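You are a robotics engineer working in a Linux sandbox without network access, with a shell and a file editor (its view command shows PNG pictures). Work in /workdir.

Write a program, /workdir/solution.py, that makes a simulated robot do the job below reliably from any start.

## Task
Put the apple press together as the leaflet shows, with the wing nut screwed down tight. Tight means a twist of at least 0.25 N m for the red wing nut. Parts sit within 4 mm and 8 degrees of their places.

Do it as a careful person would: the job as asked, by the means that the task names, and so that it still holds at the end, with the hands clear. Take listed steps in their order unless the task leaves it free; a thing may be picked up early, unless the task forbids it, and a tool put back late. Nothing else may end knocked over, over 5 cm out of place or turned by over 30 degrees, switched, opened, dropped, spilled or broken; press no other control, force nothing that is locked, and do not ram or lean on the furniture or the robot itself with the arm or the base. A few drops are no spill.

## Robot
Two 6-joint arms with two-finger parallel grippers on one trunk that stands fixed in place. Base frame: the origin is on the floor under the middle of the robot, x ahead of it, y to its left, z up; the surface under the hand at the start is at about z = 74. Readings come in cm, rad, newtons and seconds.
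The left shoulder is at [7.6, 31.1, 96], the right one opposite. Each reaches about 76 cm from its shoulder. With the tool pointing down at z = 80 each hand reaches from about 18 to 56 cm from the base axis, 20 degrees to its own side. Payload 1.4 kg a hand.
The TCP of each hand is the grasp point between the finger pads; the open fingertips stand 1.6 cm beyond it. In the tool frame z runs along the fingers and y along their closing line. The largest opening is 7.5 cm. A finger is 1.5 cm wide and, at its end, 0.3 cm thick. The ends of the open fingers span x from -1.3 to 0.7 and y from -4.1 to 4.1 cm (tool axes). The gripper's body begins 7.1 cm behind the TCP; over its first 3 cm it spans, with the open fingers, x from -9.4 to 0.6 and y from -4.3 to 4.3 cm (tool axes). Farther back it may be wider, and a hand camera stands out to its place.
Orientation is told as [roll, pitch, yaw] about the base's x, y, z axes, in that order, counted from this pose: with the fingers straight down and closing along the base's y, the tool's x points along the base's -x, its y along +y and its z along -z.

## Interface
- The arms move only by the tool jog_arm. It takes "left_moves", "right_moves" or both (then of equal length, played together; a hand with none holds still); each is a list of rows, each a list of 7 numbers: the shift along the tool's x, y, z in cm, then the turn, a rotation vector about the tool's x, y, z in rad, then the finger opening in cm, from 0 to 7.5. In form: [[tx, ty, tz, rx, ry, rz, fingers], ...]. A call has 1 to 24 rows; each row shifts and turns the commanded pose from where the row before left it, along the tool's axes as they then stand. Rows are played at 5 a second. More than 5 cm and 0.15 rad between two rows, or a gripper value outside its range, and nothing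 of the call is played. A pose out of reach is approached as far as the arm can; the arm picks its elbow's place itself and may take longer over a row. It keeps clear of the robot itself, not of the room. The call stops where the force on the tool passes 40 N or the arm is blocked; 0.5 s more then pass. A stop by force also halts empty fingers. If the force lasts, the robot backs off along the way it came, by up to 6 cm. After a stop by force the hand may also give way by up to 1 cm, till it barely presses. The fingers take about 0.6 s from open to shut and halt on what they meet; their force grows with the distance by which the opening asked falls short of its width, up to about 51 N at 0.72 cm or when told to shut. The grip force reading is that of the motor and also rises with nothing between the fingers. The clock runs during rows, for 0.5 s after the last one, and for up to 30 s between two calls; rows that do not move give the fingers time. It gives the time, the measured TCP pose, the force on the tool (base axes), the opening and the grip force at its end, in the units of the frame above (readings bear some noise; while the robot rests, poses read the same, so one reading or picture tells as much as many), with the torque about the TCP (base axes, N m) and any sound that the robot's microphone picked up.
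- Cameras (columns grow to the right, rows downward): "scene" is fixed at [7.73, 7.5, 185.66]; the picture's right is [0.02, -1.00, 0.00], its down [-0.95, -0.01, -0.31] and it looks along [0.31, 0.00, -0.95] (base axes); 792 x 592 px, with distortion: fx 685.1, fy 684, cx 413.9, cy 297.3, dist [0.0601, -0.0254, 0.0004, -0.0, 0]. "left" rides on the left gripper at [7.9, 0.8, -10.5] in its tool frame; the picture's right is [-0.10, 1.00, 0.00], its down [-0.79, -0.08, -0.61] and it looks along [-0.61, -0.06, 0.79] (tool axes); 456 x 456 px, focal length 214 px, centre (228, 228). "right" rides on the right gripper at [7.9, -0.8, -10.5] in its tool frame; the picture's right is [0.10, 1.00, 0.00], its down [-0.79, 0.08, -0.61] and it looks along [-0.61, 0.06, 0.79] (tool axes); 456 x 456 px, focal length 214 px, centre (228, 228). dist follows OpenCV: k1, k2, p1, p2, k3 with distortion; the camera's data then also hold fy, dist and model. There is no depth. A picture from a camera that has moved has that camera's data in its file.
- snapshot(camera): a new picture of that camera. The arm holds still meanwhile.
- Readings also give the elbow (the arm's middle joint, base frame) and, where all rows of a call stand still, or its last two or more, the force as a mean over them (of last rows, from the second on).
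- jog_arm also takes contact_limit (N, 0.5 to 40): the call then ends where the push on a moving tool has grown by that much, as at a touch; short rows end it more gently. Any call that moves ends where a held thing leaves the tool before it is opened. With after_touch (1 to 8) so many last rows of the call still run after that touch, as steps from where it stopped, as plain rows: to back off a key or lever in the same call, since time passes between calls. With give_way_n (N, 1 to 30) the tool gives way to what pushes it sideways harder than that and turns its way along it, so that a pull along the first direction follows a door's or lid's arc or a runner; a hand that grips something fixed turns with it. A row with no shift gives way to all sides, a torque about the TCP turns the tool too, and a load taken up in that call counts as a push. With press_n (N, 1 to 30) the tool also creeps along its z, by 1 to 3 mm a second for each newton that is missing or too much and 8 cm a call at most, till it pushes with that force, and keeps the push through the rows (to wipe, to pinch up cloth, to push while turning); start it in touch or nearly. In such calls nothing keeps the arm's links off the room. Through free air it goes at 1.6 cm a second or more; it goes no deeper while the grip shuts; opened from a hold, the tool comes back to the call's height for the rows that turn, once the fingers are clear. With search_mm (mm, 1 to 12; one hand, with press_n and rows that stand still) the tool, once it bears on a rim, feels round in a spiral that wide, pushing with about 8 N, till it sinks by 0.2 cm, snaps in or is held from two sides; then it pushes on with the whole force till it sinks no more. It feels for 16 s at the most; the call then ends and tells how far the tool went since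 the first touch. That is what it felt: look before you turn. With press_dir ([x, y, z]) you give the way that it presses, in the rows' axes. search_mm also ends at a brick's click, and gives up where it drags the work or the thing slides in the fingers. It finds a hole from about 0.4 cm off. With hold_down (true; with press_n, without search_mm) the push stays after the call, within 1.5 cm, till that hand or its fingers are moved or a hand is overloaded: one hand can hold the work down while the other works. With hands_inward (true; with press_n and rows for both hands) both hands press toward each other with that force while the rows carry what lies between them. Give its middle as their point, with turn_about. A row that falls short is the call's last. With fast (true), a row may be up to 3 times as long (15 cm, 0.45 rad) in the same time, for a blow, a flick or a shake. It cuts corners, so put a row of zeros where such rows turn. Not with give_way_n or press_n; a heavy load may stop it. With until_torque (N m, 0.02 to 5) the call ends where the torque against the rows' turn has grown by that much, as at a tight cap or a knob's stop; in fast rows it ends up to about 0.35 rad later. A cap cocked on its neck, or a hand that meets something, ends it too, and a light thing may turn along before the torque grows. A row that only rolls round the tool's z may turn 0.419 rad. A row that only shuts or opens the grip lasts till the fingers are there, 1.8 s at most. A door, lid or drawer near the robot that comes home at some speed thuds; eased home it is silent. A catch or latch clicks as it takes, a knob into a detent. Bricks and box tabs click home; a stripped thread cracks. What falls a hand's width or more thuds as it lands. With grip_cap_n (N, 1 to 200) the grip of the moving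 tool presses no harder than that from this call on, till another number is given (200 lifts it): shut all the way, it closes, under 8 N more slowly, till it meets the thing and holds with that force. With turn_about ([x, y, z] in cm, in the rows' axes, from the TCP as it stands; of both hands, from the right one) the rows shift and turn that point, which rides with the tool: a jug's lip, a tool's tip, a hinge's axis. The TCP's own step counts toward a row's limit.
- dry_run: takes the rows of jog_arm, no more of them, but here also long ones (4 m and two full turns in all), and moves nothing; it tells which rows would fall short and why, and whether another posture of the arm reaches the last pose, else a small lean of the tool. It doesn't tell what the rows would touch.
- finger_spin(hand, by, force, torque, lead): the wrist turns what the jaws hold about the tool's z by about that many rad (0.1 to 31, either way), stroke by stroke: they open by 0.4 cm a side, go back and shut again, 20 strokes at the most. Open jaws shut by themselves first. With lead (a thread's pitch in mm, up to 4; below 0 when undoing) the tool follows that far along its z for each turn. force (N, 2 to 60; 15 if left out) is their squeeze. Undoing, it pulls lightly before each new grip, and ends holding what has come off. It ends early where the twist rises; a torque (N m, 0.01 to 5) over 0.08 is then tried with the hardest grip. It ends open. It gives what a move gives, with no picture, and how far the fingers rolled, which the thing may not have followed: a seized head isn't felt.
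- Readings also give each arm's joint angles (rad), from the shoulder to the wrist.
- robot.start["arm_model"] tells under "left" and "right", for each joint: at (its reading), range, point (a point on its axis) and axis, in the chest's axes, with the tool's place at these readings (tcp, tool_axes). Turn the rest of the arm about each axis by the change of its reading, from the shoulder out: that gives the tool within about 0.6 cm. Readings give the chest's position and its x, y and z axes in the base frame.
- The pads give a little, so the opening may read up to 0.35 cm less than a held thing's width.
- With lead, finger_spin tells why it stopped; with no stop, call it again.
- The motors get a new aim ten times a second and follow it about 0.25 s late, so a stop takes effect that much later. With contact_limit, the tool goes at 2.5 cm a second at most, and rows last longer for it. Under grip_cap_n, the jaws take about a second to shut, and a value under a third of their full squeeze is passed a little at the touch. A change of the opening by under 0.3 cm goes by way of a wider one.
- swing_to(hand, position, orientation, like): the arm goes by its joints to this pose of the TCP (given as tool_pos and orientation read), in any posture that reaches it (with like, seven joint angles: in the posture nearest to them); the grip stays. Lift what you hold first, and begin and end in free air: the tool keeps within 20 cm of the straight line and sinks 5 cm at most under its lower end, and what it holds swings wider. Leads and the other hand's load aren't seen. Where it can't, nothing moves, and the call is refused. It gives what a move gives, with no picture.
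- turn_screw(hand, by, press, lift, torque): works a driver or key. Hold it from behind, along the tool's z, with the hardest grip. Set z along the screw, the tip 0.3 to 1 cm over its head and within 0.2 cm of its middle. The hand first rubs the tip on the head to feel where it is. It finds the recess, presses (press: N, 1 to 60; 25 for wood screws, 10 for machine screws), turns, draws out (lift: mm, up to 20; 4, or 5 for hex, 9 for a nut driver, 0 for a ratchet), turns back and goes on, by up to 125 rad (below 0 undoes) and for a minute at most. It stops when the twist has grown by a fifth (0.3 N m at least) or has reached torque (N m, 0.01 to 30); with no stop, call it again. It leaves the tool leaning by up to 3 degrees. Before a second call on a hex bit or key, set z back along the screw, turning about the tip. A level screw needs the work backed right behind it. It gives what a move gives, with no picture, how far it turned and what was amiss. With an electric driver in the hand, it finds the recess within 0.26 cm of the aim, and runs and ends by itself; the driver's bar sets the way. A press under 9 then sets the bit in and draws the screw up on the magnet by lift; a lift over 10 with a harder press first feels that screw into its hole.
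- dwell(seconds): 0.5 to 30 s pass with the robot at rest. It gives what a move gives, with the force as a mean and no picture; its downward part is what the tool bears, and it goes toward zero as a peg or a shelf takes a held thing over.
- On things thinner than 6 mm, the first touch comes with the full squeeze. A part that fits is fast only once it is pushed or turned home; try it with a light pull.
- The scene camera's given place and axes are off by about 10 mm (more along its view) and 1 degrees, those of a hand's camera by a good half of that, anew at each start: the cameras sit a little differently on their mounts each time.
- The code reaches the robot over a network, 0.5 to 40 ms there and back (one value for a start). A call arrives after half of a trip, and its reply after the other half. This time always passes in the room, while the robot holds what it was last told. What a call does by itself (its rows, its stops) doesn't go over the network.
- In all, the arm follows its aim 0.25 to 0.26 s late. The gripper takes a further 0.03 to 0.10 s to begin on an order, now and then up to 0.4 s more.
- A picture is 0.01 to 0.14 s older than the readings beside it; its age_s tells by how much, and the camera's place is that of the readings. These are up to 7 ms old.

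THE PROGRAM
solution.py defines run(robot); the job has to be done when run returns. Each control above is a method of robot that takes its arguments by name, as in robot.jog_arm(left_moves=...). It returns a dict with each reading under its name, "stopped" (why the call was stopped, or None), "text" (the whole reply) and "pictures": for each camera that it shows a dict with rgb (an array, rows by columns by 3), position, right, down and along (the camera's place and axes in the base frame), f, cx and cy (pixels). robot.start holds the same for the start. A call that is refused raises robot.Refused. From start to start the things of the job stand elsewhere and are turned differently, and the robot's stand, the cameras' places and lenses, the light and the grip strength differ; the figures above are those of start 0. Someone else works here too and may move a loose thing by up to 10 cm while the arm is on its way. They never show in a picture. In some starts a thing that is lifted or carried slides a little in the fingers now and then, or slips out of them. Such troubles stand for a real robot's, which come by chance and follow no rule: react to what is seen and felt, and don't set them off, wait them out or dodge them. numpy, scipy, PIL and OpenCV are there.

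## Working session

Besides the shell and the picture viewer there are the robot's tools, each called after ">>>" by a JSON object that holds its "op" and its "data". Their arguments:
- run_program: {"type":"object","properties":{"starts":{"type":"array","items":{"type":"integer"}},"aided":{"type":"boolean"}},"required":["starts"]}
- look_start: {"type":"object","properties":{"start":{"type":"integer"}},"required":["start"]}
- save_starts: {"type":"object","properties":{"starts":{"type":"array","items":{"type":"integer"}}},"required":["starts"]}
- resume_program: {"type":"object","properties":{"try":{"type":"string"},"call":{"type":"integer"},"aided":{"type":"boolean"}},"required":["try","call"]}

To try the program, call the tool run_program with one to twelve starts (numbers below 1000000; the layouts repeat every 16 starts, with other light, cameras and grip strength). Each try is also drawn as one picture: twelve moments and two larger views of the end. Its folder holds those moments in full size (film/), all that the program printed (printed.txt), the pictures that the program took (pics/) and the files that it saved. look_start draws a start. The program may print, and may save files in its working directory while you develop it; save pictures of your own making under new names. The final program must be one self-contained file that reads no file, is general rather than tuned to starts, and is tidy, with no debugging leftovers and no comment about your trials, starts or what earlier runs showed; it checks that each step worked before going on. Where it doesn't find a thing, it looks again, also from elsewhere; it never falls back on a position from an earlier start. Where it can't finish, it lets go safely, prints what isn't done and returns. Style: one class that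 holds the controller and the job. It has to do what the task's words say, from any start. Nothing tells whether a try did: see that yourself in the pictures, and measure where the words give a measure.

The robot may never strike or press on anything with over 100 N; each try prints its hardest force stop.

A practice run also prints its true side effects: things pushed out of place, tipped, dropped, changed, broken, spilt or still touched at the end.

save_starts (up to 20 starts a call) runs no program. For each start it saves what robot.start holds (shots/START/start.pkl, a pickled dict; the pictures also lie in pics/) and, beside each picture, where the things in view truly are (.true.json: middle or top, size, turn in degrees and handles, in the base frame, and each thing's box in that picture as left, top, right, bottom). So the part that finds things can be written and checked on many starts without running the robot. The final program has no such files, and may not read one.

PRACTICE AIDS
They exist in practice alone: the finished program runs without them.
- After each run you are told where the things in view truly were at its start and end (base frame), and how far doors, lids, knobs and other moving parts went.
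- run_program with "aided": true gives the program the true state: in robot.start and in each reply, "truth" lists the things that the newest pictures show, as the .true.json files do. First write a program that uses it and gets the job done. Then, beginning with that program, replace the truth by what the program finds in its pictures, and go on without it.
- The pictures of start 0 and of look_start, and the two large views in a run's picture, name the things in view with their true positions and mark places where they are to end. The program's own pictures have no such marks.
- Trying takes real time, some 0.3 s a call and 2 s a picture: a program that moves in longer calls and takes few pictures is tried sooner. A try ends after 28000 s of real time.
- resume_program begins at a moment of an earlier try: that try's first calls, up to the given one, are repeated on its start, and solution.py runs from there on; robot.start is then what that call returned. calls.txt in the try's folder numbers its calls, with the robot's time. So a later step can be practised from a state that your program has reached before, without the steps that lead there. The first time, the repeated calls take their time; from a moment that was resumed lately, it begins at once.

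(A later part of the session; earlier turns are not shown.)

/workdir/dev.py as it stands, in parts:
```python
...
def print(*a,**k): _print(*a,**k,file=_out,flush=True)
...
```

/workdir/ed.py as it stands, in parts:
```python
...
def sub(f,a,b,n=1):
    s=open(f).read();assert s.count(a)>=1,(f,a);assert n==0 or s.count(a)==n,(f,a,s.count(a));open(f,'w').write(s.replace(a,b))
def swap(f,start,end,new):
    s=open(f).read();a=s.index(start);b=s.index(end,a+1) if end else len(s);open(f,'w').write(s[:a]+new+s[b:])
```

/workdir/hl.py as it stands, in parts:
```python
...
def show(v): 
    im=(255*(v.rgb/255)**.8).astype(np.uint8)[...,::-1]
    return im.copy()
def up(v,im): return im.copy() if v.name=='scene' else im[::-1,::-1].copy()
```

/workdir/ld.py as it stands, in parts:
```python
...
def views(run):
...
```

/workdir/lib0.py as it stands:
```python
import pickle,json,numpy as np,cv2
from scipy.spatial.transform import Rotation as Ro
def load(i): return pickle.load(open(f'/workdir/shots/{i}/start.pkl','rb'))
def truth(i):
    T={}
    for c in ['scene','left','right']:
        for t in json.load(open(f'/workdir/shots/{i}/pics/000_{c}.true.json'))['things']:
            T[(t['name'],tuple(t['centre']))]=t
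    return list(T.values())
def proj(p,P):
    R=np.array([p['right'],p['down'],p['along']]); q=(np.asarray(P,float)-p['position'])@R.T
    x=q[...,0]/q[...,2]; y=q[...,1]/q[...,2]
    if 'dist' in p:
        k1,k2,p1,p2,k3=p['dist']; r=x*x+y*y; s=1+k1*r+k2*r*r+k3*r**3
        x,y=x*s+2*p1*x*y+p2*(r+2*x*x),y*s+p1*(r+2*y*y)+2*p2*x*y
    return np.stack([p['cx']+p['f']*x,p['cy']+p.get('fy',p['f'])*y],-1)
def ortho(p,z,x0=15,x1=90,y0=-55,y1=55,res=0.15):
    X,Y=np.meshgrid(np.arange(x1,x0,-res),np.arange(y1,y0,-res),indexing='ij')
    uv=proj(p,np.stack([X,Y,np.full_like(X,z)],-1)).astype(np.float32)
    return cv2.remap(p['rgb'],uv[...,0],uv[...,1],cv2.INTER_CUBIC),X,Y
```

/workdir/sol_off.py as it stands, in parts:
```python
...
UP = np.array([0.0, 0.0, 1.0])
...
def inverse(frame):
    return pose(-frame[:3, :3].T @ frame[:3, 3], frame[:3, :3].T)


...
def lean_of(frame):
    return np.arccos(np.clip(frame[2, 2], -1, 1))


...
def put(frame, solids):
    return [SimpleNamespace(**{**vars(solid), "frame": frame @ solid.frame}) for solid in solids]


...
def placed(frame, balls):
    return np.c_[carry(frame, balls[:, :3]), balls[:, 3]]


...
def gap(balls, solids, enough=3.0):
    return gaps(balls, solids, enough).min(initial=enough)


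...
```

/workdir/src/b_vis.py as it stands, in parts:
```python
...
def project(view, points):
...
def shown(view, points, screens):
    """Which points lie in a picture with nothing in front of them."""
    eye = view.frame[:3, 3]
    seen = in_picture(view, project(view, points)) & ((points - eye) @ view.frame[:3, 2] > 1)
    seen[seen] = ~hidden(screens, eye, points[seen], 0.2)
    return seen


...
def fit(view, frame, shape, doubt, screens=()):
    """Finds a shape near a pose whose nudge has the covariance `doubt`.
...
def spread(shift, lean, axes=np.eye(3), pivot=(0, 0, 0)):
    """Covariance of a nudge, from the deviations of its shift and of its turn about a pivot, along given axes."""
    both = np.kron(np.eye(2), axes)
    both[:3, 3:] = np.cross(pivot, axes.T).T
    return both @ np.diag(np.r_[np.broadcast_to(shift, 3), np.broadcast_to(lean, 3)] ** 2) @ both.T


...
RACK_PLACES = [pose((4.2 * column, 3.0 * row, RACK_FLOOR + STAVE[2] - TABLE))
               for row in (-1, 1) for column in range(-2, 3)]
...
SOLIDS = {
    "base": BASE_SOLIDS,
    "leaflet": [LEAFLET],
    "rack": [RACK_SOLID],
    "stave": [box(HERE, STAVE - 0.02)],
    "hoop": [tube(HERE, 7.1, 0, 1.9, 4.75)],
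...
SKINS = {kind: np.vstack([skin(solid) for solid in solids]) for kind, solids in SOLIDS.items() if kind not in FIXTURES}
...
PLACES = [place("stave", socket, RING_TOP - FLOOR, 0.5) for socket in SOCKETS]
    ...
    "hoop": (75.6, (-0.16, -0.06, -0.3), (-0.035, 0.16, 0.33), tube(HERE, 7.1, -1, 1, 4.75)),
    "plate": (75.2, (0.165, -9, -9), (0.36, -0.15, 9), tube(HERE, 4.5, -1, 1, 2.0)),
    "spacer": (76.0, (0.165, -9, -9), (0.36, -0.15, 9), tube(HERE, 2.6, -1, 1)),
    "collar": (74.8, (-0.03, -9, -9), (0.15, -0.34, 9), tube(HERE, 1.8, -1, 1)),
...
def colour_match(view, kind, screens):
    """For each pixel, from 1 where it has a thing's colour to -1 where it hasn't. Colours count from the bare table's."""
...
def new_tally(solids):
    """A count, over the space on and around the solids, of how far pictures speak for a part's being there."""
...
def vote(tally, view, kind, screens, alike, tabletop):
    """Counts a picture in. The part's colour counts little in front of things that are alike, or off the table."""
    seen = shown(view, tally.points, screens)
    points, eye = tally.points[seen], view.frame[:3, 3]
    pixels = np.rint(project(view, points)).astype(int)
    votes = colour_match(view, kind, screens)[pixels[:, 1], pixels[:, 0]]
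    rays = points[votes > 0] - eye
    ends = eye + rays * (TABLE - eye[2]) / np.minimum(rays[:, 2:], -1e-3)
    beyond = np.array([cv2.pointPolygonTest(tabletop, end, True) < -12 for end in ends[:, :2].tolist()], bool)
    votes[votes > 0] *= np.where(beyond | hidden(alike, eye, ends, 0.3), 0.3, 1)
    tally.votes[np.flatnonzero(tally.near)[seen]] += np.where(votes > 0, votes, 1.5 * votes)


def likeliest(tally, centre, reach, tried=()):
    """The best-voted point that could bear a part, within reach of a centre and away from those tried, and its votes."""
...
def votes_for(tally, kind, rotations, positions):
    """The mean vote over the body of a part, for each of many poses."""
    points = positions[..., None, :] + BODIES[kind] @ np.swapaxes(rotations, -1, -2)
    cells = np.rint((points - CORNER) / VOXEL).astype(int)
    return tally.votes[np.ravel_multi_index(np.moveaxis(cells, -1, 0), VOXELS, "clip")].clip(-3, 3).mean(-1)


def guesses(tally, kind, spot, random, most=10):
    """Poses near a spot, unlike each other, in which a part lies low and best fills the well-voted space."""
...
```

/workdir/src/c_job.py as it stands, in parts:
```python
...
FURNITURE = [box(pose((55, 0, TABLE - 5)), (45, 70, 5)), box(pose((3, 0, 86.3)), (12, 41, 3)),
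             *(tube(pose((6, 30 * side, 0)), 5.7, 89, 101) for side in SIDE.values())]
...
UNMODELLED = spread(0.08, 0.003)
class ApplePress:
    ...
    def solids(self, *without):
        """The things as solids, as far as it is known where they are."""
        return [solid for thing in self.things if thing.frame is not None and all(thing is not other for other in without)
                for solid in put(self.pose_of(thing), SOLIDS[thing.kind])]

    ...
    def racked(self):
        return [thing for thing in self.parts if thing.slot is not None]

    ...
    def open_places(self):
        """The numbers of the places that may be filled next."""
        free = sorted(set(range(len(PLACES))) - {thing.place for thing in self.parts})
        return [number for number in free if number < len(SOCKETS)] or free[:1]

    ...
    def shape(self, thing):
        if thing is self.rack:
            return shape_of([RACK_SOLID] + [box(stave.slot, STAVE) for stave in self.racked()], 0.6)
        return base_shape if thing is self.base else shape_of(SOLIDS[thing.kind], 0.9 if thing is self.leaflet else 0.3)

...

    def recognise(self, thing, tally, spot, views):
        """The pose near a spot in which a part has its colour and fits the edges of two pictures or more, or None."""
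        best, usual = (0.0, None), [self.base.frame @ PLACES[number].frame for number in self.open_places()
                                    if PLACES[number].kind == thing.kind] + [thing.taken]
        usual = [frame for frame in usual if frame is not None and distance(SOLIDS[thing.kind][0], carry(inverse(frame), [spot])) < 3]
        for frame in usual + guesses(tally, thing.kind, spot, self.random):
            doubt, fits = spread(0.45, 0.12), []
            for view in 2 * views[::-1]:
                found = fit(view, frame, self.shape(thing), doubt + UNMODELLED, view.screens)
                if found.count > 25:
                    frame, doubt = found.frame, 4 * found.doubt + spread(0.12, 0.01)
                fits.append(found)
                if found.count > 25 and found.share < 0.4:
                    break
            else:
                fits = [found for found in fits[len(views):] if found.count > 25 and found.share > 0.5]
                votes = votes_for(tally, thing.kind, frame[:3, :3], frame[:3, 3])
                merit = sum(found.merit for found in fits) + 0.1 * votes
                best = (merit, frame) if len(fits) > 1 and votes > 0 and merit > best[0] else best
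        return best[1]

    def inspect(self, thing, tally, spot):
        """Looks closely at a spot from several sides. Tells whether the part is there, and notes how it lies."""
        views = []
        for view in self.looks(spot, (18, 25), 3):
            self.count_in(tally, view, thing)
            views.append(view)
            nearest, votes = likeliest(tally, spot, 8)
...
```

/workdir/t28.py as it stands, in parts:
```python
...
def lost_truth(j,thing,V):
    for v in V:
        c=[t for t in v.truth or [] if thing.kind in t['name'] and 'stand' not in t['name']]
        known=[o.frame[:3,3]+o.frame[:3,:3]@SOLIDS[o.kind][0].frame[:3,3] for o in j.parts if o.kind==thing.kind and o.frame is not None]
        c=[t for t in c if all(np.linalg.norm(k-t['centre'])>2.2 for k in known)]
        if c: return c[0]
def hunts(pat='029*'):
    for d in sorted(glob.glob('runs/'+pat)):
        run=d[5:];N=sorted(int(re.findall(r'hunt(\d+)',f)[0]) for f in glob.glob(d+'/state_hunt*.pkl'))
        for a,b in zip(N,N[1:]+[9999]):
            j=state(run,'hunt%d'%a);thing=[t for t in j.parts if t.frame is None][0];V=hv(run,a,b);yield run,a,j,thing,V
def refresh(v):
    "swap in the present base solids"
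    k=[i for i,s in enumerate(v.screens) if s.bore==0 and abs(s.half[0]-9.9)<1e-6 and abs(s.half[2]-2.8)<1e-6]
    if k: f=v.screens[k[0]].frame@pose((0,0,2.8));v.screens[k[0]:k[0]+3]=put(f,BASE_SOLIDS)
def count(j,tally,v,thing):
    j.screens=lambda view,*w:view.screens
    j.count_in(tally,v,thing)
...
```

```bash
cd /workdir && cat dev.py; echo ------; cat drop.py; echo ------; cat x15.py; echo -----; cat x9.py; echo ----; cat hl.py; echo ----; cat t28.py; echo; cat ev2.sh; cat ed.py
```

```text
# ================================================================ development only
import pickle,time,os
np.set_printoptions(suppress=True,precision=2,linewidth=220)
def overlay(view,items,z=3,crop=None,name=None):
    "items: (frame,shape,screens)"
    im=cv2.resize(np.clip(255*(view.rgb/255)**.8,0,255).astype(np.uint8)[...,::-1],None,fx=z,fy=z,interpolation=cv2.INTER_CUBIC)
    A=[]
    for frame,shape,screens in items:
        px,n,t,_=traced(view,frame,shape,screens)
        if not len(px): continue
        o,s=edge_offsets(view,px,n,t,1.25); A.append(px)
        for p,oo,ss in zip(px,o,s):
            cv2.circle(im,tuple(((p+.5)*z*8-4).astype(int).tolist()),7,(0,255,0) if abs(oo)<.6 and ss>3 else (255,0,255),-1,cv2.LINE_AA,3)
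    if crop and A:
        A=np.vstack(A);c=((A.min(0)+A.max(0))/2*z).astype(int); c=np.clip(c,crop//2,np.array(im.shape[1::-1])-crop//2); im=im[c[1]-crop//2:c[1]+crop//2,c[0]-crop//2:c[0]+crop//2].copy()
    if name: cv2.putText(im,name,(3,16),0,.5,(0,255,255),1)
    return im
_fit=fit
MM=np.array([10,10,10,57.3,57.3,57.3])
_out=open('dbg.txt','a');_print=print
def print(*a,**k): _print(*a,**k,file=_out,flush=True)
LOG=[];PEND={};QUIET=False
def fit(view,frame,shape,doubt,screens=()):
    t=time.time();r=_fit(view,frame,shape,doubt,screens)
    if QUIET: return r
    import sys; who=sys._getframe(1); th=who.f_locals.get('thing'); tag=who.f_code.co_name+(':'+th.kind if th else '')
    print('   fit',getattr(view,'n',''),view.name,tag,'share %.2f/%d'%(r.share,r.count),nudge_between(frame,r.frame)*[1,1,1,57.3,57.3,57.3],'sd',(np.sqrt(np.diag(r.doubt))*[10,10,10,57.3,57.3,57.3]).round(1))
    LOG.append(dict(n=view.n,tag=tag,cam=view.frame.copy(),prior=frame,frame=r.frame,doubt=doubt,screens=[vars(s) for s in screens]))
    if r.share>.3:
        PEND.setdefault('items',[]).append((SimpleNamespace(**vars(view)),r.frame,shape,screens))
    return r
def flush():
    it=PEND.pop('items',None)
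    if it:
        v=it[-1][0];os.makedirs('ov',exist_ok=True)
        cv2.imwrite('ov/%03d_%s.jpg'%(v.n,v.name),overlay(v,[(v.frame@inverse(a.frame)@f,s,put(v.frame@inverse(a.frame),c)) for a,f,s,c in it],z=2))
class Spy:
    def __init__(s,r,n=0): s.r=r;s.start=r.start;s.Refused=r.Refused;s.n=n;s.truth=None
    def __getattr__(s,k):
        def f(**a):
            r=getattr(s.r,k)(**a);s.n+=1
            ex=[l for l in r['text'].split('\n') if l and 'stops so far' not in l and 'hardest press' not in l and not l.startswith(('time','left_','right_','chest','left joints','right joints'))]
            if (ex and k!='snapshot') or r['stopped']: print('   call',s.n,k,r['stopped'],ex)
            if r.get('truth'): s.truth=r['truth']
            return r
        return f
class Dev(ApplePress):
    def picture(self,name):
        flush();v=super().picture(name);v.n=self.robot.n;os.makedirs('raw',exist_ok=True);cv2.imwrite('raw/%03d_%s.png'%(v.n,name),v.rgb[...,::-1].astype(np.uint8))
        LOG.append(dict(n=v.n,tag='picture',name=name,given=v.given,errors=self.errors.copy(),mount=self.mount,width={h:self.width(h) for h in HANDS},truth=self.robot.truth));return v
    def travel(self,hand,frame):
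        t=time.time();r=super().travel(hand,frame)
        print('  travel',self.robot.n,hand,frame[:3,3],r,'%.1fs'%(time.time()-t),'t=%.0f'%self.reading['time'],'off',nudge_between(frame,self.where(hand))*[1,1,1,57.3,57.3,57.3]);return r
    def tru(self,name,near=None):
        L=[t for t in self.robot.truth or [] if name in t['name']]
        if near is not None and L: L=[min(L,key=lambda t:np.linalg.norm(np.array(t['centre'])-near))]
        return [(t['centre'],t['yaw'],t['tilt']) for t in L]
    def pick(self,way):
        print('PICK',self.robot.n,way.thing.kind,way.hand,'w',way.hold.width,'tilt',round(np.arccos(-way.hold.frame[2,2])/DEG),'place',getattr(way,'place','move'),'early %.1f'%getattr(way,'early',0),'cost %.1f'%way.cost,way.thing.frame[:3,3])
        r=super().pick(way);print('  picked',r,self.width(way.hand));return r
    def insert(self,way):
        r=super().insert(way);print('  inserted',self.robot.n,r is not None);return r
    def sight(self,way,pressing=False):
        g=way.thing.gripped;r=super().sight(way,pressing)
        if r is not None: print('   sight',self.robot.n,'press' if pressing else 'free',nudge_between(r,self.pose_of(way.thing))*MM,'slid' if way.thing.slid else '',self.tru(way.thing.kind,self.pose_of(way.thing)[:3,3]))
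        return r
    def lower(self,thing,goal,height,stride,gain,give=.85):
        self.trail=[];self.tg=(thing,goal);r=super().lower(thing,goal,height,stride,gain,give);self.tg=None
        if thing.hand: print('   lower',round(height*10,1),r,self.trail if gain is GUIDED else '',nudge_between(goal,self.pose_of(thing))*MM,self.reading[thing.hand+'_force'])
        return r
    tg=None
    def glide(self,hand,nudge,pace=1.0,**o):
        r=super().glide(hand,nudge,pace,**o)
        if self.tg and self.tg[0].hand: self.trail.append(round(10*(self.pose_of(self.tg[0])[2,3]-self.tg[1][2,3])))
        return r
    def swivel(self,hand,angle,pace,**o):
        r=super().swivel(hand,angle,pace,**o)
        if self.width(hand)<7 and self.nut.frame is not None: print('   swivel',self.robot.n,round(angle*57.3),r,self.width(hand),self.reading[hand+'_ft_torque'][2],self.nut.frame[:3,3],round(yaw_of(self.nut.frame)*57.3))
        return r
    def fingers(self,hand,opening):
        super().fingers(hand,opening)
        if not opening and self.nut.place and abs(self.width(hand)-2.45)>.1 and abs(self.width(hand)-5.93)>.1: print('   shut',self.robot.n,self.width(hand),self.reading[hand+'_grip_force'])
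    def see_nut(self,hand,doubt):
        r=super().see_nut(hand,doubt);print('   nut',r,self.nut.frame[:3,3],round(yaw_of(self.nut.frame)*57.3),self.tru('nut'));return r
    def judge(self,thing):
        f=thing.frame;r=super().judge(thing);print('  judge',r,thing.kind,f[:3,3],'base',self.base.frame[:2,3],'lean %.1f'%(lean_of(f)*57.3),self.tru(thing.kind,f[:3,3]));return r
    def set_down(self,thing,then=None):
        print('NOTE setdown@%d'%self.robot.n);r=super().set_down(thing,then);print('NOTE',r);return r
    def hunt(self,thing):
        print('NOTE HUNT %s@%d'%(thing.kind,self.robot.n));self.keep('hunt%d'%self.robot.n);super().hunt(thing)
        print('NOTE found@%d'%self.robot.n,thing.frame[:3,3],'lean %.0f'%(lean_of(thing.frame)*57.3),self.tru(thing.kind,thing.frame[:3,3]))
    def inspect(self,thing,tally,spot):
        print('NOTE id',spot.round());return super().inspect(thing,tally,spot)
    def recognise(self,thing,tally,spot,views):
        global QUIET
        QUIET=True;t=time.time();r=super().recognise(thing,tally,spot,views);QUIET=False
        print('  recognise',self.robot.n,spot,None if r is None else (r[:3,3],r[:3,2]),'%.0fs'%(time.time()-t));return r
    def count_in(self,tally,view,thing):
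        super().count_in(tally,view,thing)
        pickle.dump((vars(view)|dict(rgb=view.rgb.astype(np.uint8)),self.robot.truth),open('hv_%03d.pkl'%view.n,'wb'))
    def cross_check(self,thing):
        a=self.pose_of(thing);super().cross_check(thing)
        print('NOTE cross@%d'%self.robot.n,thing.checked,'slid' if thing.slid else '',(nudge_between(a,self.pose_of(thing))*MM).round(1))
    def thread_on(self,goal):
        r=super().thread_on(goal);print('NOTE thread@%d'%self.robot.n,r);return r
    def advance(self):
        f=self.open_places()
        if not f or f[0]>9 or len(f)==10: self.keep(str(f[0]) if f else 'screw')
        t=time.time();r=super().advance();print('  step',r,'%.0f s'%(time.time()-t));return r
    def keep(self,tag):
        flush();d={k:v for k,v in vars(self).items() if k not in('robot','reading')}
        pickle.dump((self.robot.n,d),open('state_%s.pkl'%tag,'wb'));pickle.dump(LOG,open('log.pkl','wb'));print('KEPT',tag,'call',self.robot.n)
    def report(self):
        for h in HANDS:
            e=self.errors[ERRORS[h]];print(h,'q',e[:6]*57.3,'sag',e[6:9]*1e4,'sh',e[9:12],'he',e[12:15],e[15:]*57.3)
        print('base',self.base.frame[:3,3],yaw_of(self.base.frame)*57.3)
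def resumed(robot,path):
    n,d=pickle.load(open('/workdir/runs/'+path,'rb'));j=Dev.__new__(Dev);vars(j).update(d);j.robot=Spy(robot,n);j.reading=robot.start
    for t in j.things:
        for k,v in dict(taken=None,slid=False,checked=False).items(): vars(t).setdefault(k,v)
    return j
def finish(j,job):
    t=time.time()
    try: job();print('DONE')
    except RuntimeError as e: print('FAILED',e);_print('FAILED',e)
    except Exception:
        import traceback;print('FAILED',traceback.format_exc().replace('\n',' | '));raise
    finally: j.keep('end');j.report();print('real %.0f s sim %.0f s'%(time.time()-t,j.reading['time']))
    j.stand_clear()
def go_on(j):
    for _ in range(30):
        j.recover();j.advance()
        if j.tight: return
------
class Dropper(Dev):
    "opens the fingers part of the way through a carry"
    drops=None;armed=None
    def travel(self,hand,frame):
        L=self.load(hand)
        if L and self.drops and sys._getframe(1).f_code.co_name=='insert':
            key=L[0].kind if L[0].kind!='stave' else 'stave%d'%(10-len(self.open_places()))
            if self.drops.get(key): self.armed=self.drops[key].pop(0)
        return super().travel(hand,frame)
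    def play(self,hand,frames,**o):
        if self.armed is None: return super().play(hand,frames,**o)
        k=int(self.armed*(len(frames)-4));self.armed=None;th=self.load(hand)[0]
        first=max(0,k-18)
        if first and not super().play(hand,frames[:first]): return False
        part=frames[first:k+6];part+=part[-1:]*(k+6-first-len(part))
        rows=[[*map(float,steps(inverse(a)@b)),float(min(7.5,th.width+1.2) if k<=first+i<k+3 else 0)] for i,(a,b) in enumerate(zip([self.aim[hand]]+part,part))]
        print('NOTE DROP',th.kind,'at',(self.corrected(hand,frames[k])@th.in_hand)[:3,3].round(1))
        self.reading=self.robot.jog_arm(**{hand+'_moves':rows});self.aim[hand]=part[-1]
        if self.reading['stopped']: self.aim[hand],self.aim_known[hand]=self.read(hand),False
        self.fingers(hand,0)
        if th.hand: print('NOTE still held');return super().play(hand,frames[k+6:]+frames[-1:])
        return False
import sys
------
def run(robot):
    j=Dropper(Spy(robot));rg=np.random.default_rng(int(abs(robot.start['left_tool_pos'][0]*1000+robot.start['right_force'][0]*77777+robot.start['pictures']['scene']['f']*1000)))
    j.drops={k:[rg.uniform(0,1)] for k in ('stave1','stave6','hoop','plate','spacer','collar','nut')}
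    def job():
        j.begin();n0=j.robot.n;f0=None
        for _ in range(70):
            try:
                j.recover()
                if not j.open_places(): return
                if j.open_places()!=f0: f0,n0=j.open_places(),j.robot.n
                if j.robot.n-n0>330: raise RuntimeError('too long')
                j.advance()
            except RuntimeError as e:
                print('NOTE GIVEUP',e,j.robot.n);j.stand_clear()
                n=j.open_places()[0];L=j.loose(PLACES[n].kind);L.sort(key=lambda t:(t.frame is not None,t.slot is not None));t=L[0]
                if n>10: return
                t.hand=None;t.slot=None;t.frame=j.base.frame@PLACES[n].frame;t.place=n
    finish(j,job)
-----
def run(robot):
    j=Dev(Spy(robot));finish(j,j.build)
----
import pickle,glob,re,sys,os,cv2,numpy as np
os.system('./build.sh >/dev/null; cp solution.py sol_off.py') if not os.environ.get('NB') else 0
from sol_off import *
import sol_off as S
from mont import mont
np.set_printoptions(suppress=True,precision=2,linewidth=200)
def hv(run,lo=0,hi=9999):
    out=[]
    for f in sorted(glob.glob(f'runs/{run}/hv_*.pkl'),key=lambda f:int(f.split('_')[-1][:-4])):
        n=int(f.split('_')[-1][:-4])
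        if lo<=n<=hi:
            d,t=pickle.load(open(f,'rb'));v=SimpleNamespace(**d);v.rgb=v.rgb.astype(np.float32);v.truth=t;out.append(v)
    return out
def state(run,tag):
    n,d=pickle.load(open(f'runs/{run}/state_{tag}.pkl','rb'));j=ApplePress.__new__(ApplePress);vars(j).update(d);return j
def show(v): 
    im=(255*(v.rgb/255)**.8).astype(np.uint8)[...,::-1]
    return im.copy()
def up(v,im): return im.copy() if v.name=='scene' else im[::-1,::-1].copy()
----
# offline replay of hunts
from hl import *
import time
def lost_truth(j,thing,V):
    for v in V:
        c=[t for t in v.truth or [] if thing.kind in t['name'] and 'stand' not in t['name']]
        known=[o.frame[:3,3]+o.frame[:3,:3]@SOLIDS[o.kind][0].frame[:3,3] for o in j.parts if o.kind==thing.kind and o.frame is not None]
        c=[t for t in c if all(np.linalg.norm(k-t['centre'])>2.2 for k in known)]
        if c: return c[0]
def hunts(pat='029*'):
    for d in sorted(glob.glob('runs/'+pat)):
        run=d[5:];N=sorted(int(re.findall(r'hunt(\d+)',f)[0]) for f in glob.glob(d+'/state_hunt*.pkl'))
        for a,b in zip(N,N[1:]+[9999]):
            j=state(run,'hunt%d'%a);thing=[t for t in j.parts if t.frame is None][0];V=hv(run,a,b);yield run,a,j,thing,V
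def refresh(v):
    "swap in the present base solids"
    k=[i for i,s in enumerate(v.screens) if s.bore==0 and abs(s.half[0]-9.9)<1e-6 and abs(s.half[2]-2.8)<1e-6]
    if k: f=v.screens[k[0]].frame@pose((0,0,2.8));v.screens[k[0]:k[0]+3]=put(f,BASE_SOLIDS)
def count(j,tally,v,thing):
    j.screens=lambda view,*w:view.screens
    j.count_in(tally,v,thing)
if __name__=='__main__':
  for run,a,j,thing,V in hunts():
    if len(sys.argv)>1 and not any(k in '%s/%d/%s'%(run[9:],a,thing.kind) for k in sys.argv[1:]): continue
    for v in V: refresh(v)
    T=lost_truth(j,thing,V)
    tally=new_tally(FURNITURE[:1]+j.solids());count(j,tally,V[0],thing)
    last=j.base.frame[:3,3] if thing.last is None else thing.last
    s1,v1=likeliest(tally,last,np.inf);s2,v2=likeliest(tally,last,np.inf,[s1])
    o='%s/%d %s'%(run[9:],a,thing.kind)
    if T is None: print(o,'no truth',s1,'%.2f'%v1);continue
    c=np.array(T['centre']);o+=' T%s t%d | d %.0f (%.2f) d %.0f (%.2f)'%(c,T['tilt'],np.linalg.norm(s1-c),v1,np.linalg.norm(s2-c),v2)
    W=[v for v in V[1:] if v.name!='scene' and np.linalg.norm(v.frame[:3,3]-c)<32 and shown(v,c+np.random.default_rng(0).normal(0,1,(30,3))+UP,v.screens).mean()>.5][:3]
    for k,v in enumerate(W):
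        count(j,tally,v,thing)
        if k:
            t=time.time();n,vv=likeliest(tally,c,8);f=j.recognise(thing,tally,n,W[:k+1])
            if f is None: o+=' | none(%.2f)'%vv;continue
            m=placed(f,SKINS[thing.kind])[:,:3];m=(m.max(0)+m.min(0))/2
            o+=' | err %.1f lean %.0f v%.1f %.0fs'%(np.linalg.norm(m-c),lean_of(f)*57.3,votes_for(tally,thing.kind,f[:3,:3],f[:3,3]),time.time()-t);break
    print(o,flush=True)

#!/bin/bash
./ev.sh "$@" | sed 's/NOTE //g; s/\[[0-9]* \(stops so far\|hardest press\)[^]]*\]*//g; s/ [a-zA-Z]*@[0-9]*=0\.[0-9]*\/[0-9]*//g; s/  */ /g; s/ NOTRAVEL@[0-9]* NOT-IN//' | grep -v ":\( x\)* in$" | awk '/: NOPICK *$/{n++;if(n>2)next} !/NOPICK/{n=0} {print}' | cut -c1-${W:-330}
B,C,D,A='src/b_vis.py','src/c_job.py','src/d_job.py','src/a_geo.py'
def sub(f,a,b,n=1):
    s=open(f).read();assert s.count(a)>=1,(f,a);assert n==0 or s.count(a)==n,(f,a,s.count(a));open(f,'w').write(s.replace(a,b))
def swap(f,start,end,new):
    s=open(f).read();a=s.index(start);b=s.index(end,a+1) if end else len(s);open(f,'w').write(s[:a]+new+s[b:])
```

```bash
cd /workdir && cat t10.py; ls runs | tail -12
```

```text
# offline planning test on all layouts
import time,sys,json
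exec(open('solution.py').read())
from lib0 import truth,load
np.set_printoptions(suppress=True,precision=1,linewidth=200)
B=json.load(open('bases.json'))
KIND={'beech stave':('stave',0),'steel hoop':('hoop',.95),'round pressing plate':('plate',2.15),'spacer block':('spacer',1.75),'brass thrust collar':('collar',.6),'red wing nut':('nut',1.5)}
class R: Refused=Exception
def make(i):
    r=R();r.start=load(i);j=ApplePress(r);j.reading=dict(r.start)
    for h in HANDS: setp(j,h,tool((24, 47 * SIDE[h], 104), 0.7 * SIDE[h], 15 * DEG))
    v=view_of(r.start['pictures']['scene']);v.name='scene';j.first_base=HERE
    b=B[str(i)];j.note(j.base,upright(b[0],b[1],RING_TOP));j.first_base=j.base.frame
    j.doubt[:3,:3]*=1e-3;DEVIATIONS[:3]=[.06,.06,.003];j.see_base(v)
    j.find(v,j.leaflet);j.find(v,j.rack);T=truth(i)
    for t in j.parts[10:]:
        c=[x for x in T if KIND.get(x['name'],[0])[0]==t.kind and all(o.frame is None or o.kind!=t.kind or np.linalg.norm(o.frame[:2,3]-x['centre'][:2])>1 for o in j.parts)]
        j.note(t,upright(*c[0]['centre'][:2],TABLE,np.radians(c[0]['yaw'])) if c else upright(40,-12,TABLE))
    j.tabletop=cv2.convexHull(np.vstack([skin(s)[:, :2] for s in j.solids(j.leaflet)]).astype(np.float32))
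    return j
def setp(j,h,f):
    j.reading[h+'_tool_pos']=f[:3,3];j.reading[h+'_orientation']=Rotation.from_matrix(f[:3,:3]@np.diag([-1.,1,-1])).as_euler('xyz');j.aim[h]=f
def trav(j,h,f):
    t=time.time();c=route(h,j.where(h),f,j.balls(h),j.obstacles(h),.15*len(j.load(h)),j.random);setp(j,h,f)
    return ('FAIL' if c is None else '%dc'%len(c))+('/%.0fs'%(time.time()-t) if time.time()-t>1.5 else '')
if __name__=='__main__':
  for i in map(int,sys.argv[1:]):
    j=make(i);out=[]
    while j.open_places():
        fr=j.open_places();k=PLACES[fr[0]].kind;t=time.time()
        w=j.plan_stave([s for s in j.loose('stave') if s.slot is None][:1] or j.racked()) if k=='stave' else j.plan_part(j.loose(k)[0],fr[0]);dt=time.time()-t
        if not np.isfinite(w.cost): out.append(k+' NOWAY');th=j.loose(k)[0];th.slot=None;th.place=fr[0];th.frame=j.base.frame@PLACES[fr[0]].frame;continue
        if not hasattr(w,'place'):
            r=j.best_rest(w.hand,w.thing,w.hold,w.then);w.thing.slot=None;j.note(w.thing,r.frame);out.append('relay %s %s %.0f'%(w.hand[0],r.frame[:2,3],w.cost)+' plan%.0fs'%dt);continue
        h,th=w.hand,w.thing;o=OTHER[h];a=trav(j,o,tool((24, 47 * SIDE[o], 104), 0.7 * SIDE[o], 15 * DEG)) if j.where(o)[2,3]<103 else ''
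        j.opening[h]=j.reading[h+'_gripper_width']=w.hold.width+1.6;g=th.frame@j.best_pick(h,th,w.hold)[1]@w.hold.frame
        b=trav(j,h,shifted(g,3.6*UP));th.hand=h;th.slot=None;th.in_hand=inverse(w.hold.frame);j.opening[h]=0;j.reading[h+'_gripper_width']=w.hold.width
        seat=j.base.frame@PLACES[w.place].frame@w.turned;c=trav(j,h,shifted(seat,(PLACES[w.place].mouth+1.3)*UP)@w.hold.frame)
        eye=carry(seat@w.hold.frame,j.mount[h][:3,3])+2.5*UP;bl=k=='stave' and hidden(j.solids(th),eye,carry(seat,[(0,0,-2),UP])).any();a+='FBLIND'*int(bl)
        j.note(th,seat);th.place=w.place;j.reading[h+'_gripper_width']=w.hold.width+.9
        setp(j,h,shifted(seat@w.hold.frame,(3.3+w.early if w.place<11 else max(3.3,94.75-(seat@w.hold.frame)[2,3]))*UP))
        out.append('%s%s%d:%.0f%s %s'%(w.place if k=='stave' else k[:3]+' ',h[0]+('T' if w.hold.width==1.2 else ''),round(np.arccos(-w.hold.frame[2,2])/DEG),w.cost,' e%.1f'%w.early if w.early else '',','.join(x for x in(a,b,c) if 'F' in x or '/' in x))+(' plan%.0fs'%dt if dt>6 else ''))
    h,hold,first=j.plan_strokes();print(i,'|'.join(out),'| strokes',h,round(np.arccos(-hold.frame[2,2])/DEG),round(first/DEG),flush=True)
024_start27
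024_start29
025_start6
026_start6
027_start6
028_start6
029_start33
029_start36
029_start39
029_start41
029_start43
029_start46
```

```bash
cd /workdir && cat > t29.py <<'E'
from t28 import *
ims=[]
for run,a,j,thing,V in hunts():
    if '%s/%d'%(run[9:],a) not in sys.argv[1:]: continue
    T=lost_truth(j,thing,V);print(run,a,thing.kind,T and (T['centre'],T['tilt']),len(V));c=np.array(T['centre'])
    for v in V: refresh(v)
    W=[v for v in V[1:] if v.name!='scene' and np.linalg.norm(v.frame[:3,3]-c)<32 and shown(v,c+np.random.default_rng(0).normal(0,1,(30,3))+UP,v.screens).mean()>.5][:3]
    for v in [V[0]]+W:
        m=colour_match(v,thing.kind,v.screens);im=show(v);p=project(v,c).astype(int);r=50 if v.name=='scene' else 75
        p=np.clip(p,r,np.array(im.shape[1::-1])-r)
        both=[im,np.dstack([(127+127*m).astype(np.uint8)]*3)]
        ims.append(np.vstack([up(v,cv2.resize(x[p[1]-r:p[1]+r,p[0]-r:p[0]+r],(220,220))) for x in both]))
ims+= [ims[0]*0]*(-len(ims)%8)
cv2.imwrite('v/a.jpg',np.vstack([np.hstack(ims[k:k+8]) for k in range(0,len(ims),8)]))
E
time python3 t29.py 33/1012 36/1141 33/341 39/347
```

```text
029_start33 341 stave ([52.3, 30.0, 80.0], 6) 9
029_start33 1012 plate ([62.9, -13.2, 76.1], 0) 6
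029_start36 1141 plate ([52.8, -29.6, 77.9], 26) 3
029_start39 347 stave ([39.5, 17.4, 81.8], 0) 16
real	0m2.691s
user	0m1.757s
sys	0m0.692s
```

View /workdir/v/a.jpg

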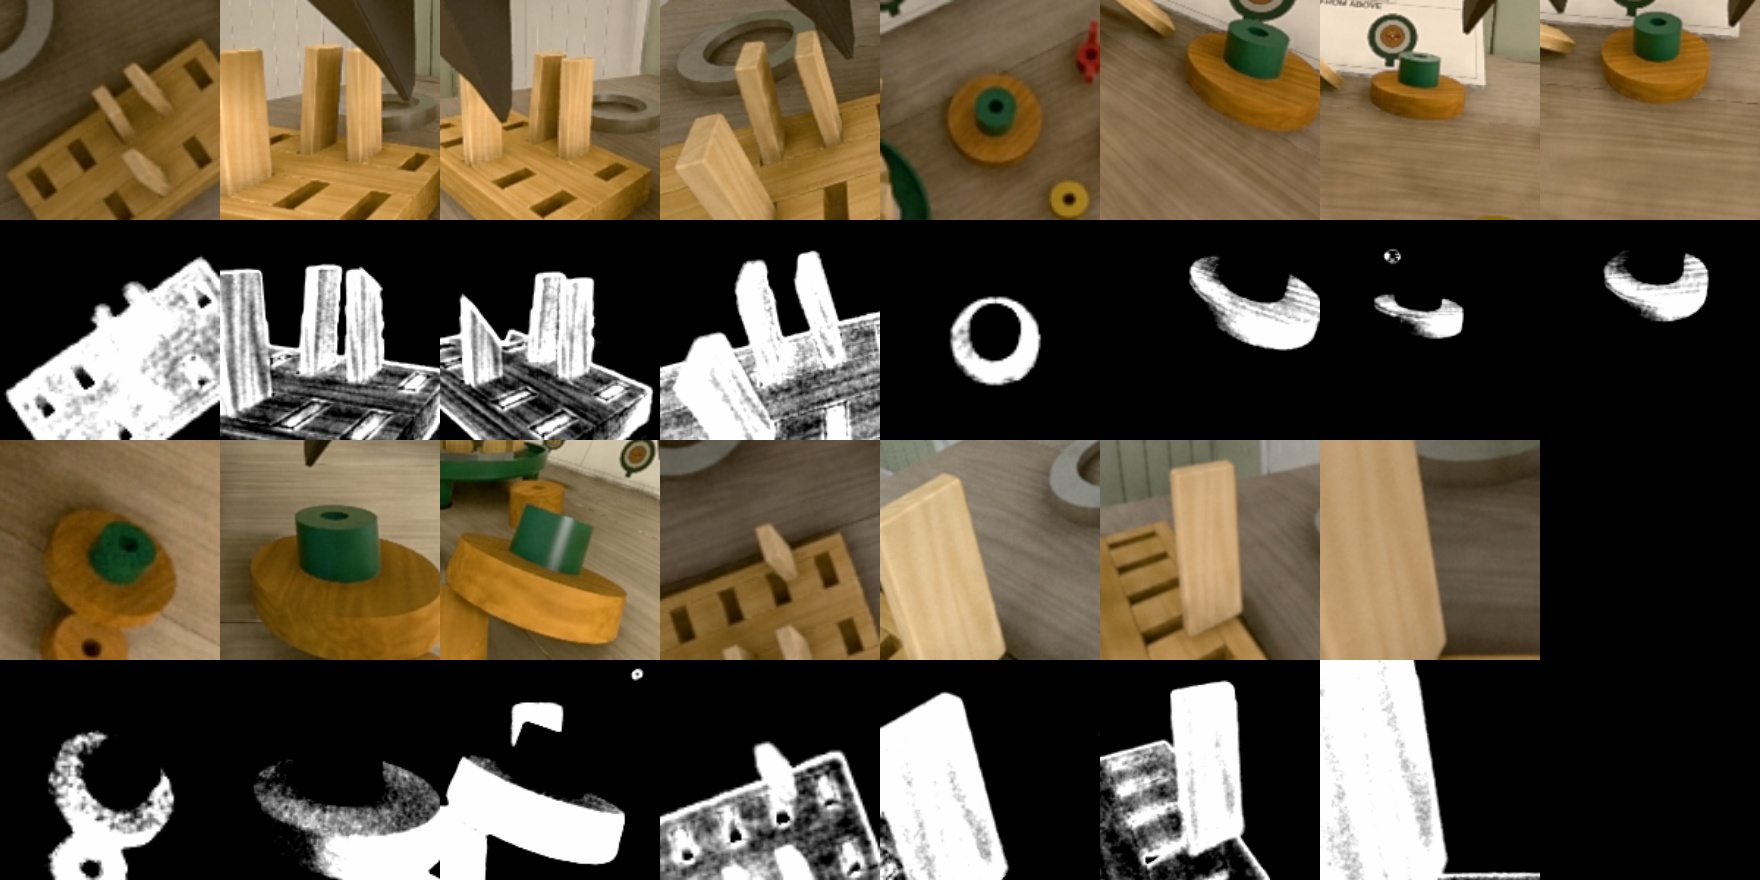

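```bash
cd /workdir && cat > e.py <<'E'
from ed import *
sub(B,'"plate": (75.2, (0.165, -9, -9)','"plate": (75.2, (0.13, -9, -9)')
sub(B,'"spacer": (76.0, (0.165, -9, -9)','"spacer": (76.0, (0.15, -9, -9)')
sub(B,'''    votes = colour_match(view, kind, screens)[pixels[:, 1], pixels[:, 0]]
''','''    match = colour_match(view, kind, screens)
    if kind == "plate":  # its hub has the base's colour
        match = np.maximum(match, colour_match(view, "base", screens).clip(-1, 0))
    votes = match[pixels[:, 1], pixels[:, 0]]
''')
swap(C,'    def recognise(','    def inspect(','''    def recognise(self, thing, tally, spot, views):
        """The pose near a spot in which a part has its colour and fits the edges of two pictures or more, or None."""
        homes = [self.base.frame @ PLACES[number].frame for number in self.open_places() if PLACES[number].kind == thing.kind]
        if thing.kind == "stave":
            homes += [self.rack.frame @ slot for slot in RACK_PLACES if all(slot is not other.slot for other in self.parts)]
        homes += [] if thing.taken is None else [thing.taken]
        homes = [frame for frame in homes if gap(np.r_[spot, 0][None], put(frame, SOLIDS[thing.kind])) < 3]
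        best, around = (0.0, None), FURNITURE + self.solids()
        for frame in homes + guesses(tally, thing.kind, spot, self.random):
            doubt, fits = spread(0.45, 0.12), []
            for view in 2 * views[::-1]:
                found = fit(view, frame, self.shape(thing), doubt + UNMODELLED, view.screens)
                if found.count > 25:
                    frame, doubt = found.frame, 4 * found.doubt + spread(0.12, 0.01)
                fits.append(found)
                if found.count > 25 and found.share < 0.4:
                    break
            else:
                fits = [found for found in fits[len(views):] if found.count > 25 and found.share > 0.5]
                votes = votes_for(tally, thing.kind, frame[:3, :3], frame[:3, 3])
                merit = sum(found.merit for found in fits) + 0.1 * votes
                borne = -0.8 < gap(placed(frame, SKINS[thing.kind]), around) < 0.9 or any(
                    np.linalg.norm((frame - home)[:2, 3]) < 1.2 and lean_of(inverse(home) @ frame) < 0.3 for home in homes)
                best = (merit, frame) if len(fits) > 1 and votes > 0 and borne and merit > best[0] else best
        return best[1]

''')
E
python3 e.py && time timeout 550 python3 t28.py 33/1012 36/1141 33/341 39/347 41/385 plate 2>&1 | cut -c1-200
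```

```text
33/341 stave T[52.3 30.  80. ] t6 | d 33 (0.61) d 33 (0.58) | err 1.9 lean 104 v0.5 5s
33/1012 plate T[ 62.9 -13.2  76.1] t0 | d 4 (0.99) d 4 (0.97) | none(1.84) | err 7.4 lean 0 v0.4 3s
36/1046 plate T[ 61.7 -27.4  76.1] t0 | d 4 (0.98) d 4 (0.94) | err 0.5 lean 0 v1.7 9s
36/1141 plate T[ 52.8 -29.6  77.9] t26 | d 4 (0.61) d 4 (0.59) | err 1.2 lean 26 v1.7 9s
39/347 stave T[39.5 17.4 81.8] t0 | d 7 (0.82) d 3 (0.81) | none(1.96) | none(1.99)
39/525 plate T[ 43.5 -14.   76.9] t136 | d 5 (0.90) d 2 (0.88) | err 2.2 lean 136 v2.9 6s
41/385 stave T[39.  18.9 77.4] t90 | d 11 (0.87) d 12 (0.80)
41/526 plate T[ 35.6 -16.3  76.1] t0 | d 3 (0.99) d 4 (0.95) | err 1.2 lean 0 v1.4 9s
41/549 plate T[ 35.6 -16.3  76.1] t0 | d 4 (0.99) d 4 (0.99) | err 1.3 lean 0 v1.7 11s
41/570 plate T[ 35.6 -16.3  76.1] t0 | d 4 (0.99) d 4 (0.99) | err 1.2 lean 0 v1.9 11s
43/521 plate T[48.1  0.7 79. ] t60 | d 3 (0.94) d 5 (0.92) | err 0.9 lean 60 v1.8 9s
43/541 plate T[44.7 -6.3 76.9] t134 | d 1 (0.93) d 3 (0.91) | err 2.2 lean 134 v2.8 12s
43/553 plate T[46.7 -5.9 76.9] t136 | d 5 (1.00) d 1 (0.98) | err 1.8 lean 136 v3.0 11s
43/564 plate T[47.  -7.4 76.9] t136 | d 2 (1.00) d 3 (0.99) | err 1.6 lean 136 v3.0 12s
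43/576 plate T[48.3 -9.3 76.9] t136 | d 2 (1.00) d 3 (0.98) | err 1.2 lean 136 v1.9 11s
43/682 plate T[48.3 -9.3 76.9] t136 | d 2 (1.00) d 5 (0.98) | err 1.1 lean 135 v2.9 12s
43/709 plate T[51.6 -7.  76.1] t180 | d 5 (1.00) d 5 (0.99) | err 1.6 lean 179 v2.6 8s
46/744 plate T[ 43.7 -20.7  76.1] t0 | d 4 (0.98) d 3 (0.96) | err 1.5 lean 0 v1.7 12s
real	7m16.908s
user	12m18.790s
sys	0m17.401s
```

```bash
cd /workdir && cat > t30.py <<'E'
from t28 import *
for run,a,j,thing,V in hunts():
    if '%s/%d'%(run[9:],a) not in sys.argv[1:]: continue
    for v in V: refresh(v)
    T=lost_truth(j,thing,V);c=np.array(T['centre'])
    print(run,a,[ (t['centre'],t['tilt']) for t in V[0].truth if 'beech stave' in t['name']],'\nracked',[s.frame[:3,3] for s in j.racked()],'last',thing.last)
    tally=new_tally(FURNITURE[:1]+j.solids());count(j,tally,V[0],thing)
    W=[v for v in V[1:] if v.name!='scene' and np.linalg.norm(v.frame[:3,3]-c)<32 and shown(v,c+np.random.default_rng(0).normal(0,1,(30,3))+UP,v.screens).mean()>.5][:3]
    for v in W: count(j,tally,v,thing)
    n,vv=likeliest(tally,c,8);print(n,vv,[v.n for v in W])
    for frame in guesses(tally,thing.kind,n,j.random):
        o='%s lean %.0f v%.1f'%(frame[:3,3],lean_of(frame)*57.3,votes_for(tally,thing.kind,frame[:3,:3],frame[:3,3]));doubt=spread(.45,.12)
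        for view in 2*W[::-1]:
            found=fit(view,frame,j.shape(thing),doubt+UNMODELLED,view.screens);o+=' %.2f/%d'%(found.share,found.count)
            if found.count>25: frame,doubt=found.frame,4*found.doubt+spread(.12,.01)
        print(o,frame[:3,3],'%.0f'%(lean_of(frame)*57.3))
E
NB=1 timeout 400 python3 t30.py 39/347 33/341
```

```text
029_start33 341 [([63.0, 11.2, 83.0], 0), ([59.5, 12.3, 83.0], 0), ([52.3, 30.0, 80.0], 6), ([52.9, 26.3, 80.0], 0), ([62.9, 1.8, 83.0], 0), ([65.1, 8.3, 83.0], 0), ([59.5, 0.7, 83.0], 0), ([46.4, 29.5, 80.0], 0), ([68.7, -1.7, 77.9], 48), ([65.0, 4.7, 83.0], 0)] 
racked [array([52.29, 26.6 , 79.89]), array([45.7 , 29.78, 79.91])] last [50.77 20.84 91.44]
[51.   29.5  80.75] 1.8510882160887079 [358, 362, 367]
[49.88 27.79 81.37] lean 90 v1.9 0.35/133 0.53/93 0.39/88 0.32/135 0.68/73 0.33/83 [51.75 29.8  83.11] 89
[50.48 28.11 80.59] lean 90 v1.8 0.32/134 0.38/72 0.59/84 0.32/135 0.36/71 0.64/84 [50.75 28.05 81.32] 79
[49.71 27.64 81.21] lean 77 v2.0 0.35/126 0.53/90 0.30/99 0.30/127 0.52/90 0.28/99 [51.24 29.21 80.72] 74
[50.25 28.11 80.6 ] lean 77 v1.9 0.35/97 0.46/88 0.51/90 0.32/121 0.61/88 0.46/90 [49.94 29.98 80.13] 76
[49.29 27.15 81.59] lean 90 v1.8 0.31/135 0.28/102 0.31/98 0.29/135 0.52/99 0.28/93 [48.64 25.17 81.87] 76
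[50.99 28.89 80.04] lean 77 v1.9 0.34/128 0.67/72 0.25/89 0.31/125 0.66/71 0.27/87 [52.23 29.91 78.86] 77
[49.39 27.22 80.86] lean 90 v1.7 0.34/135 0.37/135 0.35/95 0.34/135 0.38/102 0.37/94 [49.33 25.86 81.51] 81
[51.23 29.6  80.83] lean 37 v1.8 0.72/78 0.32/77 0.30/99 0.71/72 0.32/76 0.31/87 [51.73 29.42 78.91] 47
[49.94 27.43 80.65] lean 71 v1.8 0.35/127 0.53/69 0.23/135 0.33/122 0.50/88 0.28/133 [49.13 27.25 81.47] 59
[50.06 28.19 80.85] lean 76 v1.8 0.36/86 0.52/82 0.45/86 0.35/82 0.47/70 0.47/85 [50.92 28.88 78.97] 63
029_start39 347 [([55.0, -1.7, 83.0], 0), ([49.6, -9.3, 83.0], 0), ([46.1, -8.3, 83.0], 0), ([52.9, 1.2, 83.0], 0), ([52.9, -8.2, 83.0], 180), ([39.5, 17.4, 81.8], 0), ([31.5, 26.8, 80.0], 0), ([31.7, 22.6, 80.0], 0), ([31.8, 18.4, 80.0], 0), ([55.1, -5.3, 83.0], 0)] 
racked [array([31.09, 18.23, 79.74]), array([30.99, 22.43, 79.79]), array([30.89, 26.63, 79.83])] last [46.82  4.52 86.61]
[40.   18.   78.75] 1.9907268880771962 [356, 367, 389]
[39.51 17.32 80.42] lean 16 v2.9 0.52/68 0.21/83 0.16/62 0.54/67 0.19/89 0.15/62 [38.66 17.11 81.51] 21
[39.42 17.   80.91] lean 18 v2.9 0.62/51 0.21/130 0.18/85 0.65/49 0.23/130 0.20/85 [38.83 17.3  80.59] 30
[40.01 17.28 79.85] lean 17 v2.8 0.63/54 0.17/128 0.13/76 0.63/54 0.20/102 0.16/79 [39.91 17.89 79.47] 23
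[39.52 17.64 80.24] lean 21 v2.8 0.51/72 0.19/124 0.14/93 0.51/70 0.18/124 0.15/93 [39.13 17.81 80.35] 21
[39.64 17.4  80.2 ] lean 24 v2.8 0.69/50 0.20/133 0.13/100 0.69/48 0.21/135 0.13/105 [39.03 17.2  81.06] 29
[39.84 17.47 79.1 ] lean 21 v2.7 0.62/54 0.28/93 0.16/90 0.50/67 0.30/93 0.25/93 [41.84 18.66 76.66] 26
[39.23 17.21 81.34] lean 162 v2.8 0.52/70 0.49/92 0.46/89 0.45/80 0.50/91 0.47/86 [40.47 18.53 81.34] 180
[40.5  17.73 79.67] lean 0 v2.6 0.37/72 0.46/86 0.55/79 0.36/83 0.48/86 0.55/79 [40.56 18.27 80.11] 0
[39.78 17.92 79.07] lean 156 v2.7 0.78/43 0.31/93 0.12/87 0.61/57 0.35/93 0.16/92 [41.41 18.82 76.69] 154
[39.94 17.61 79.54] lean 18 v2.7 0.50/84 0.16/135 0.14/135 0.48/91 0.16/135 0.14/135 [40.78 17.54 80.07] 25
```

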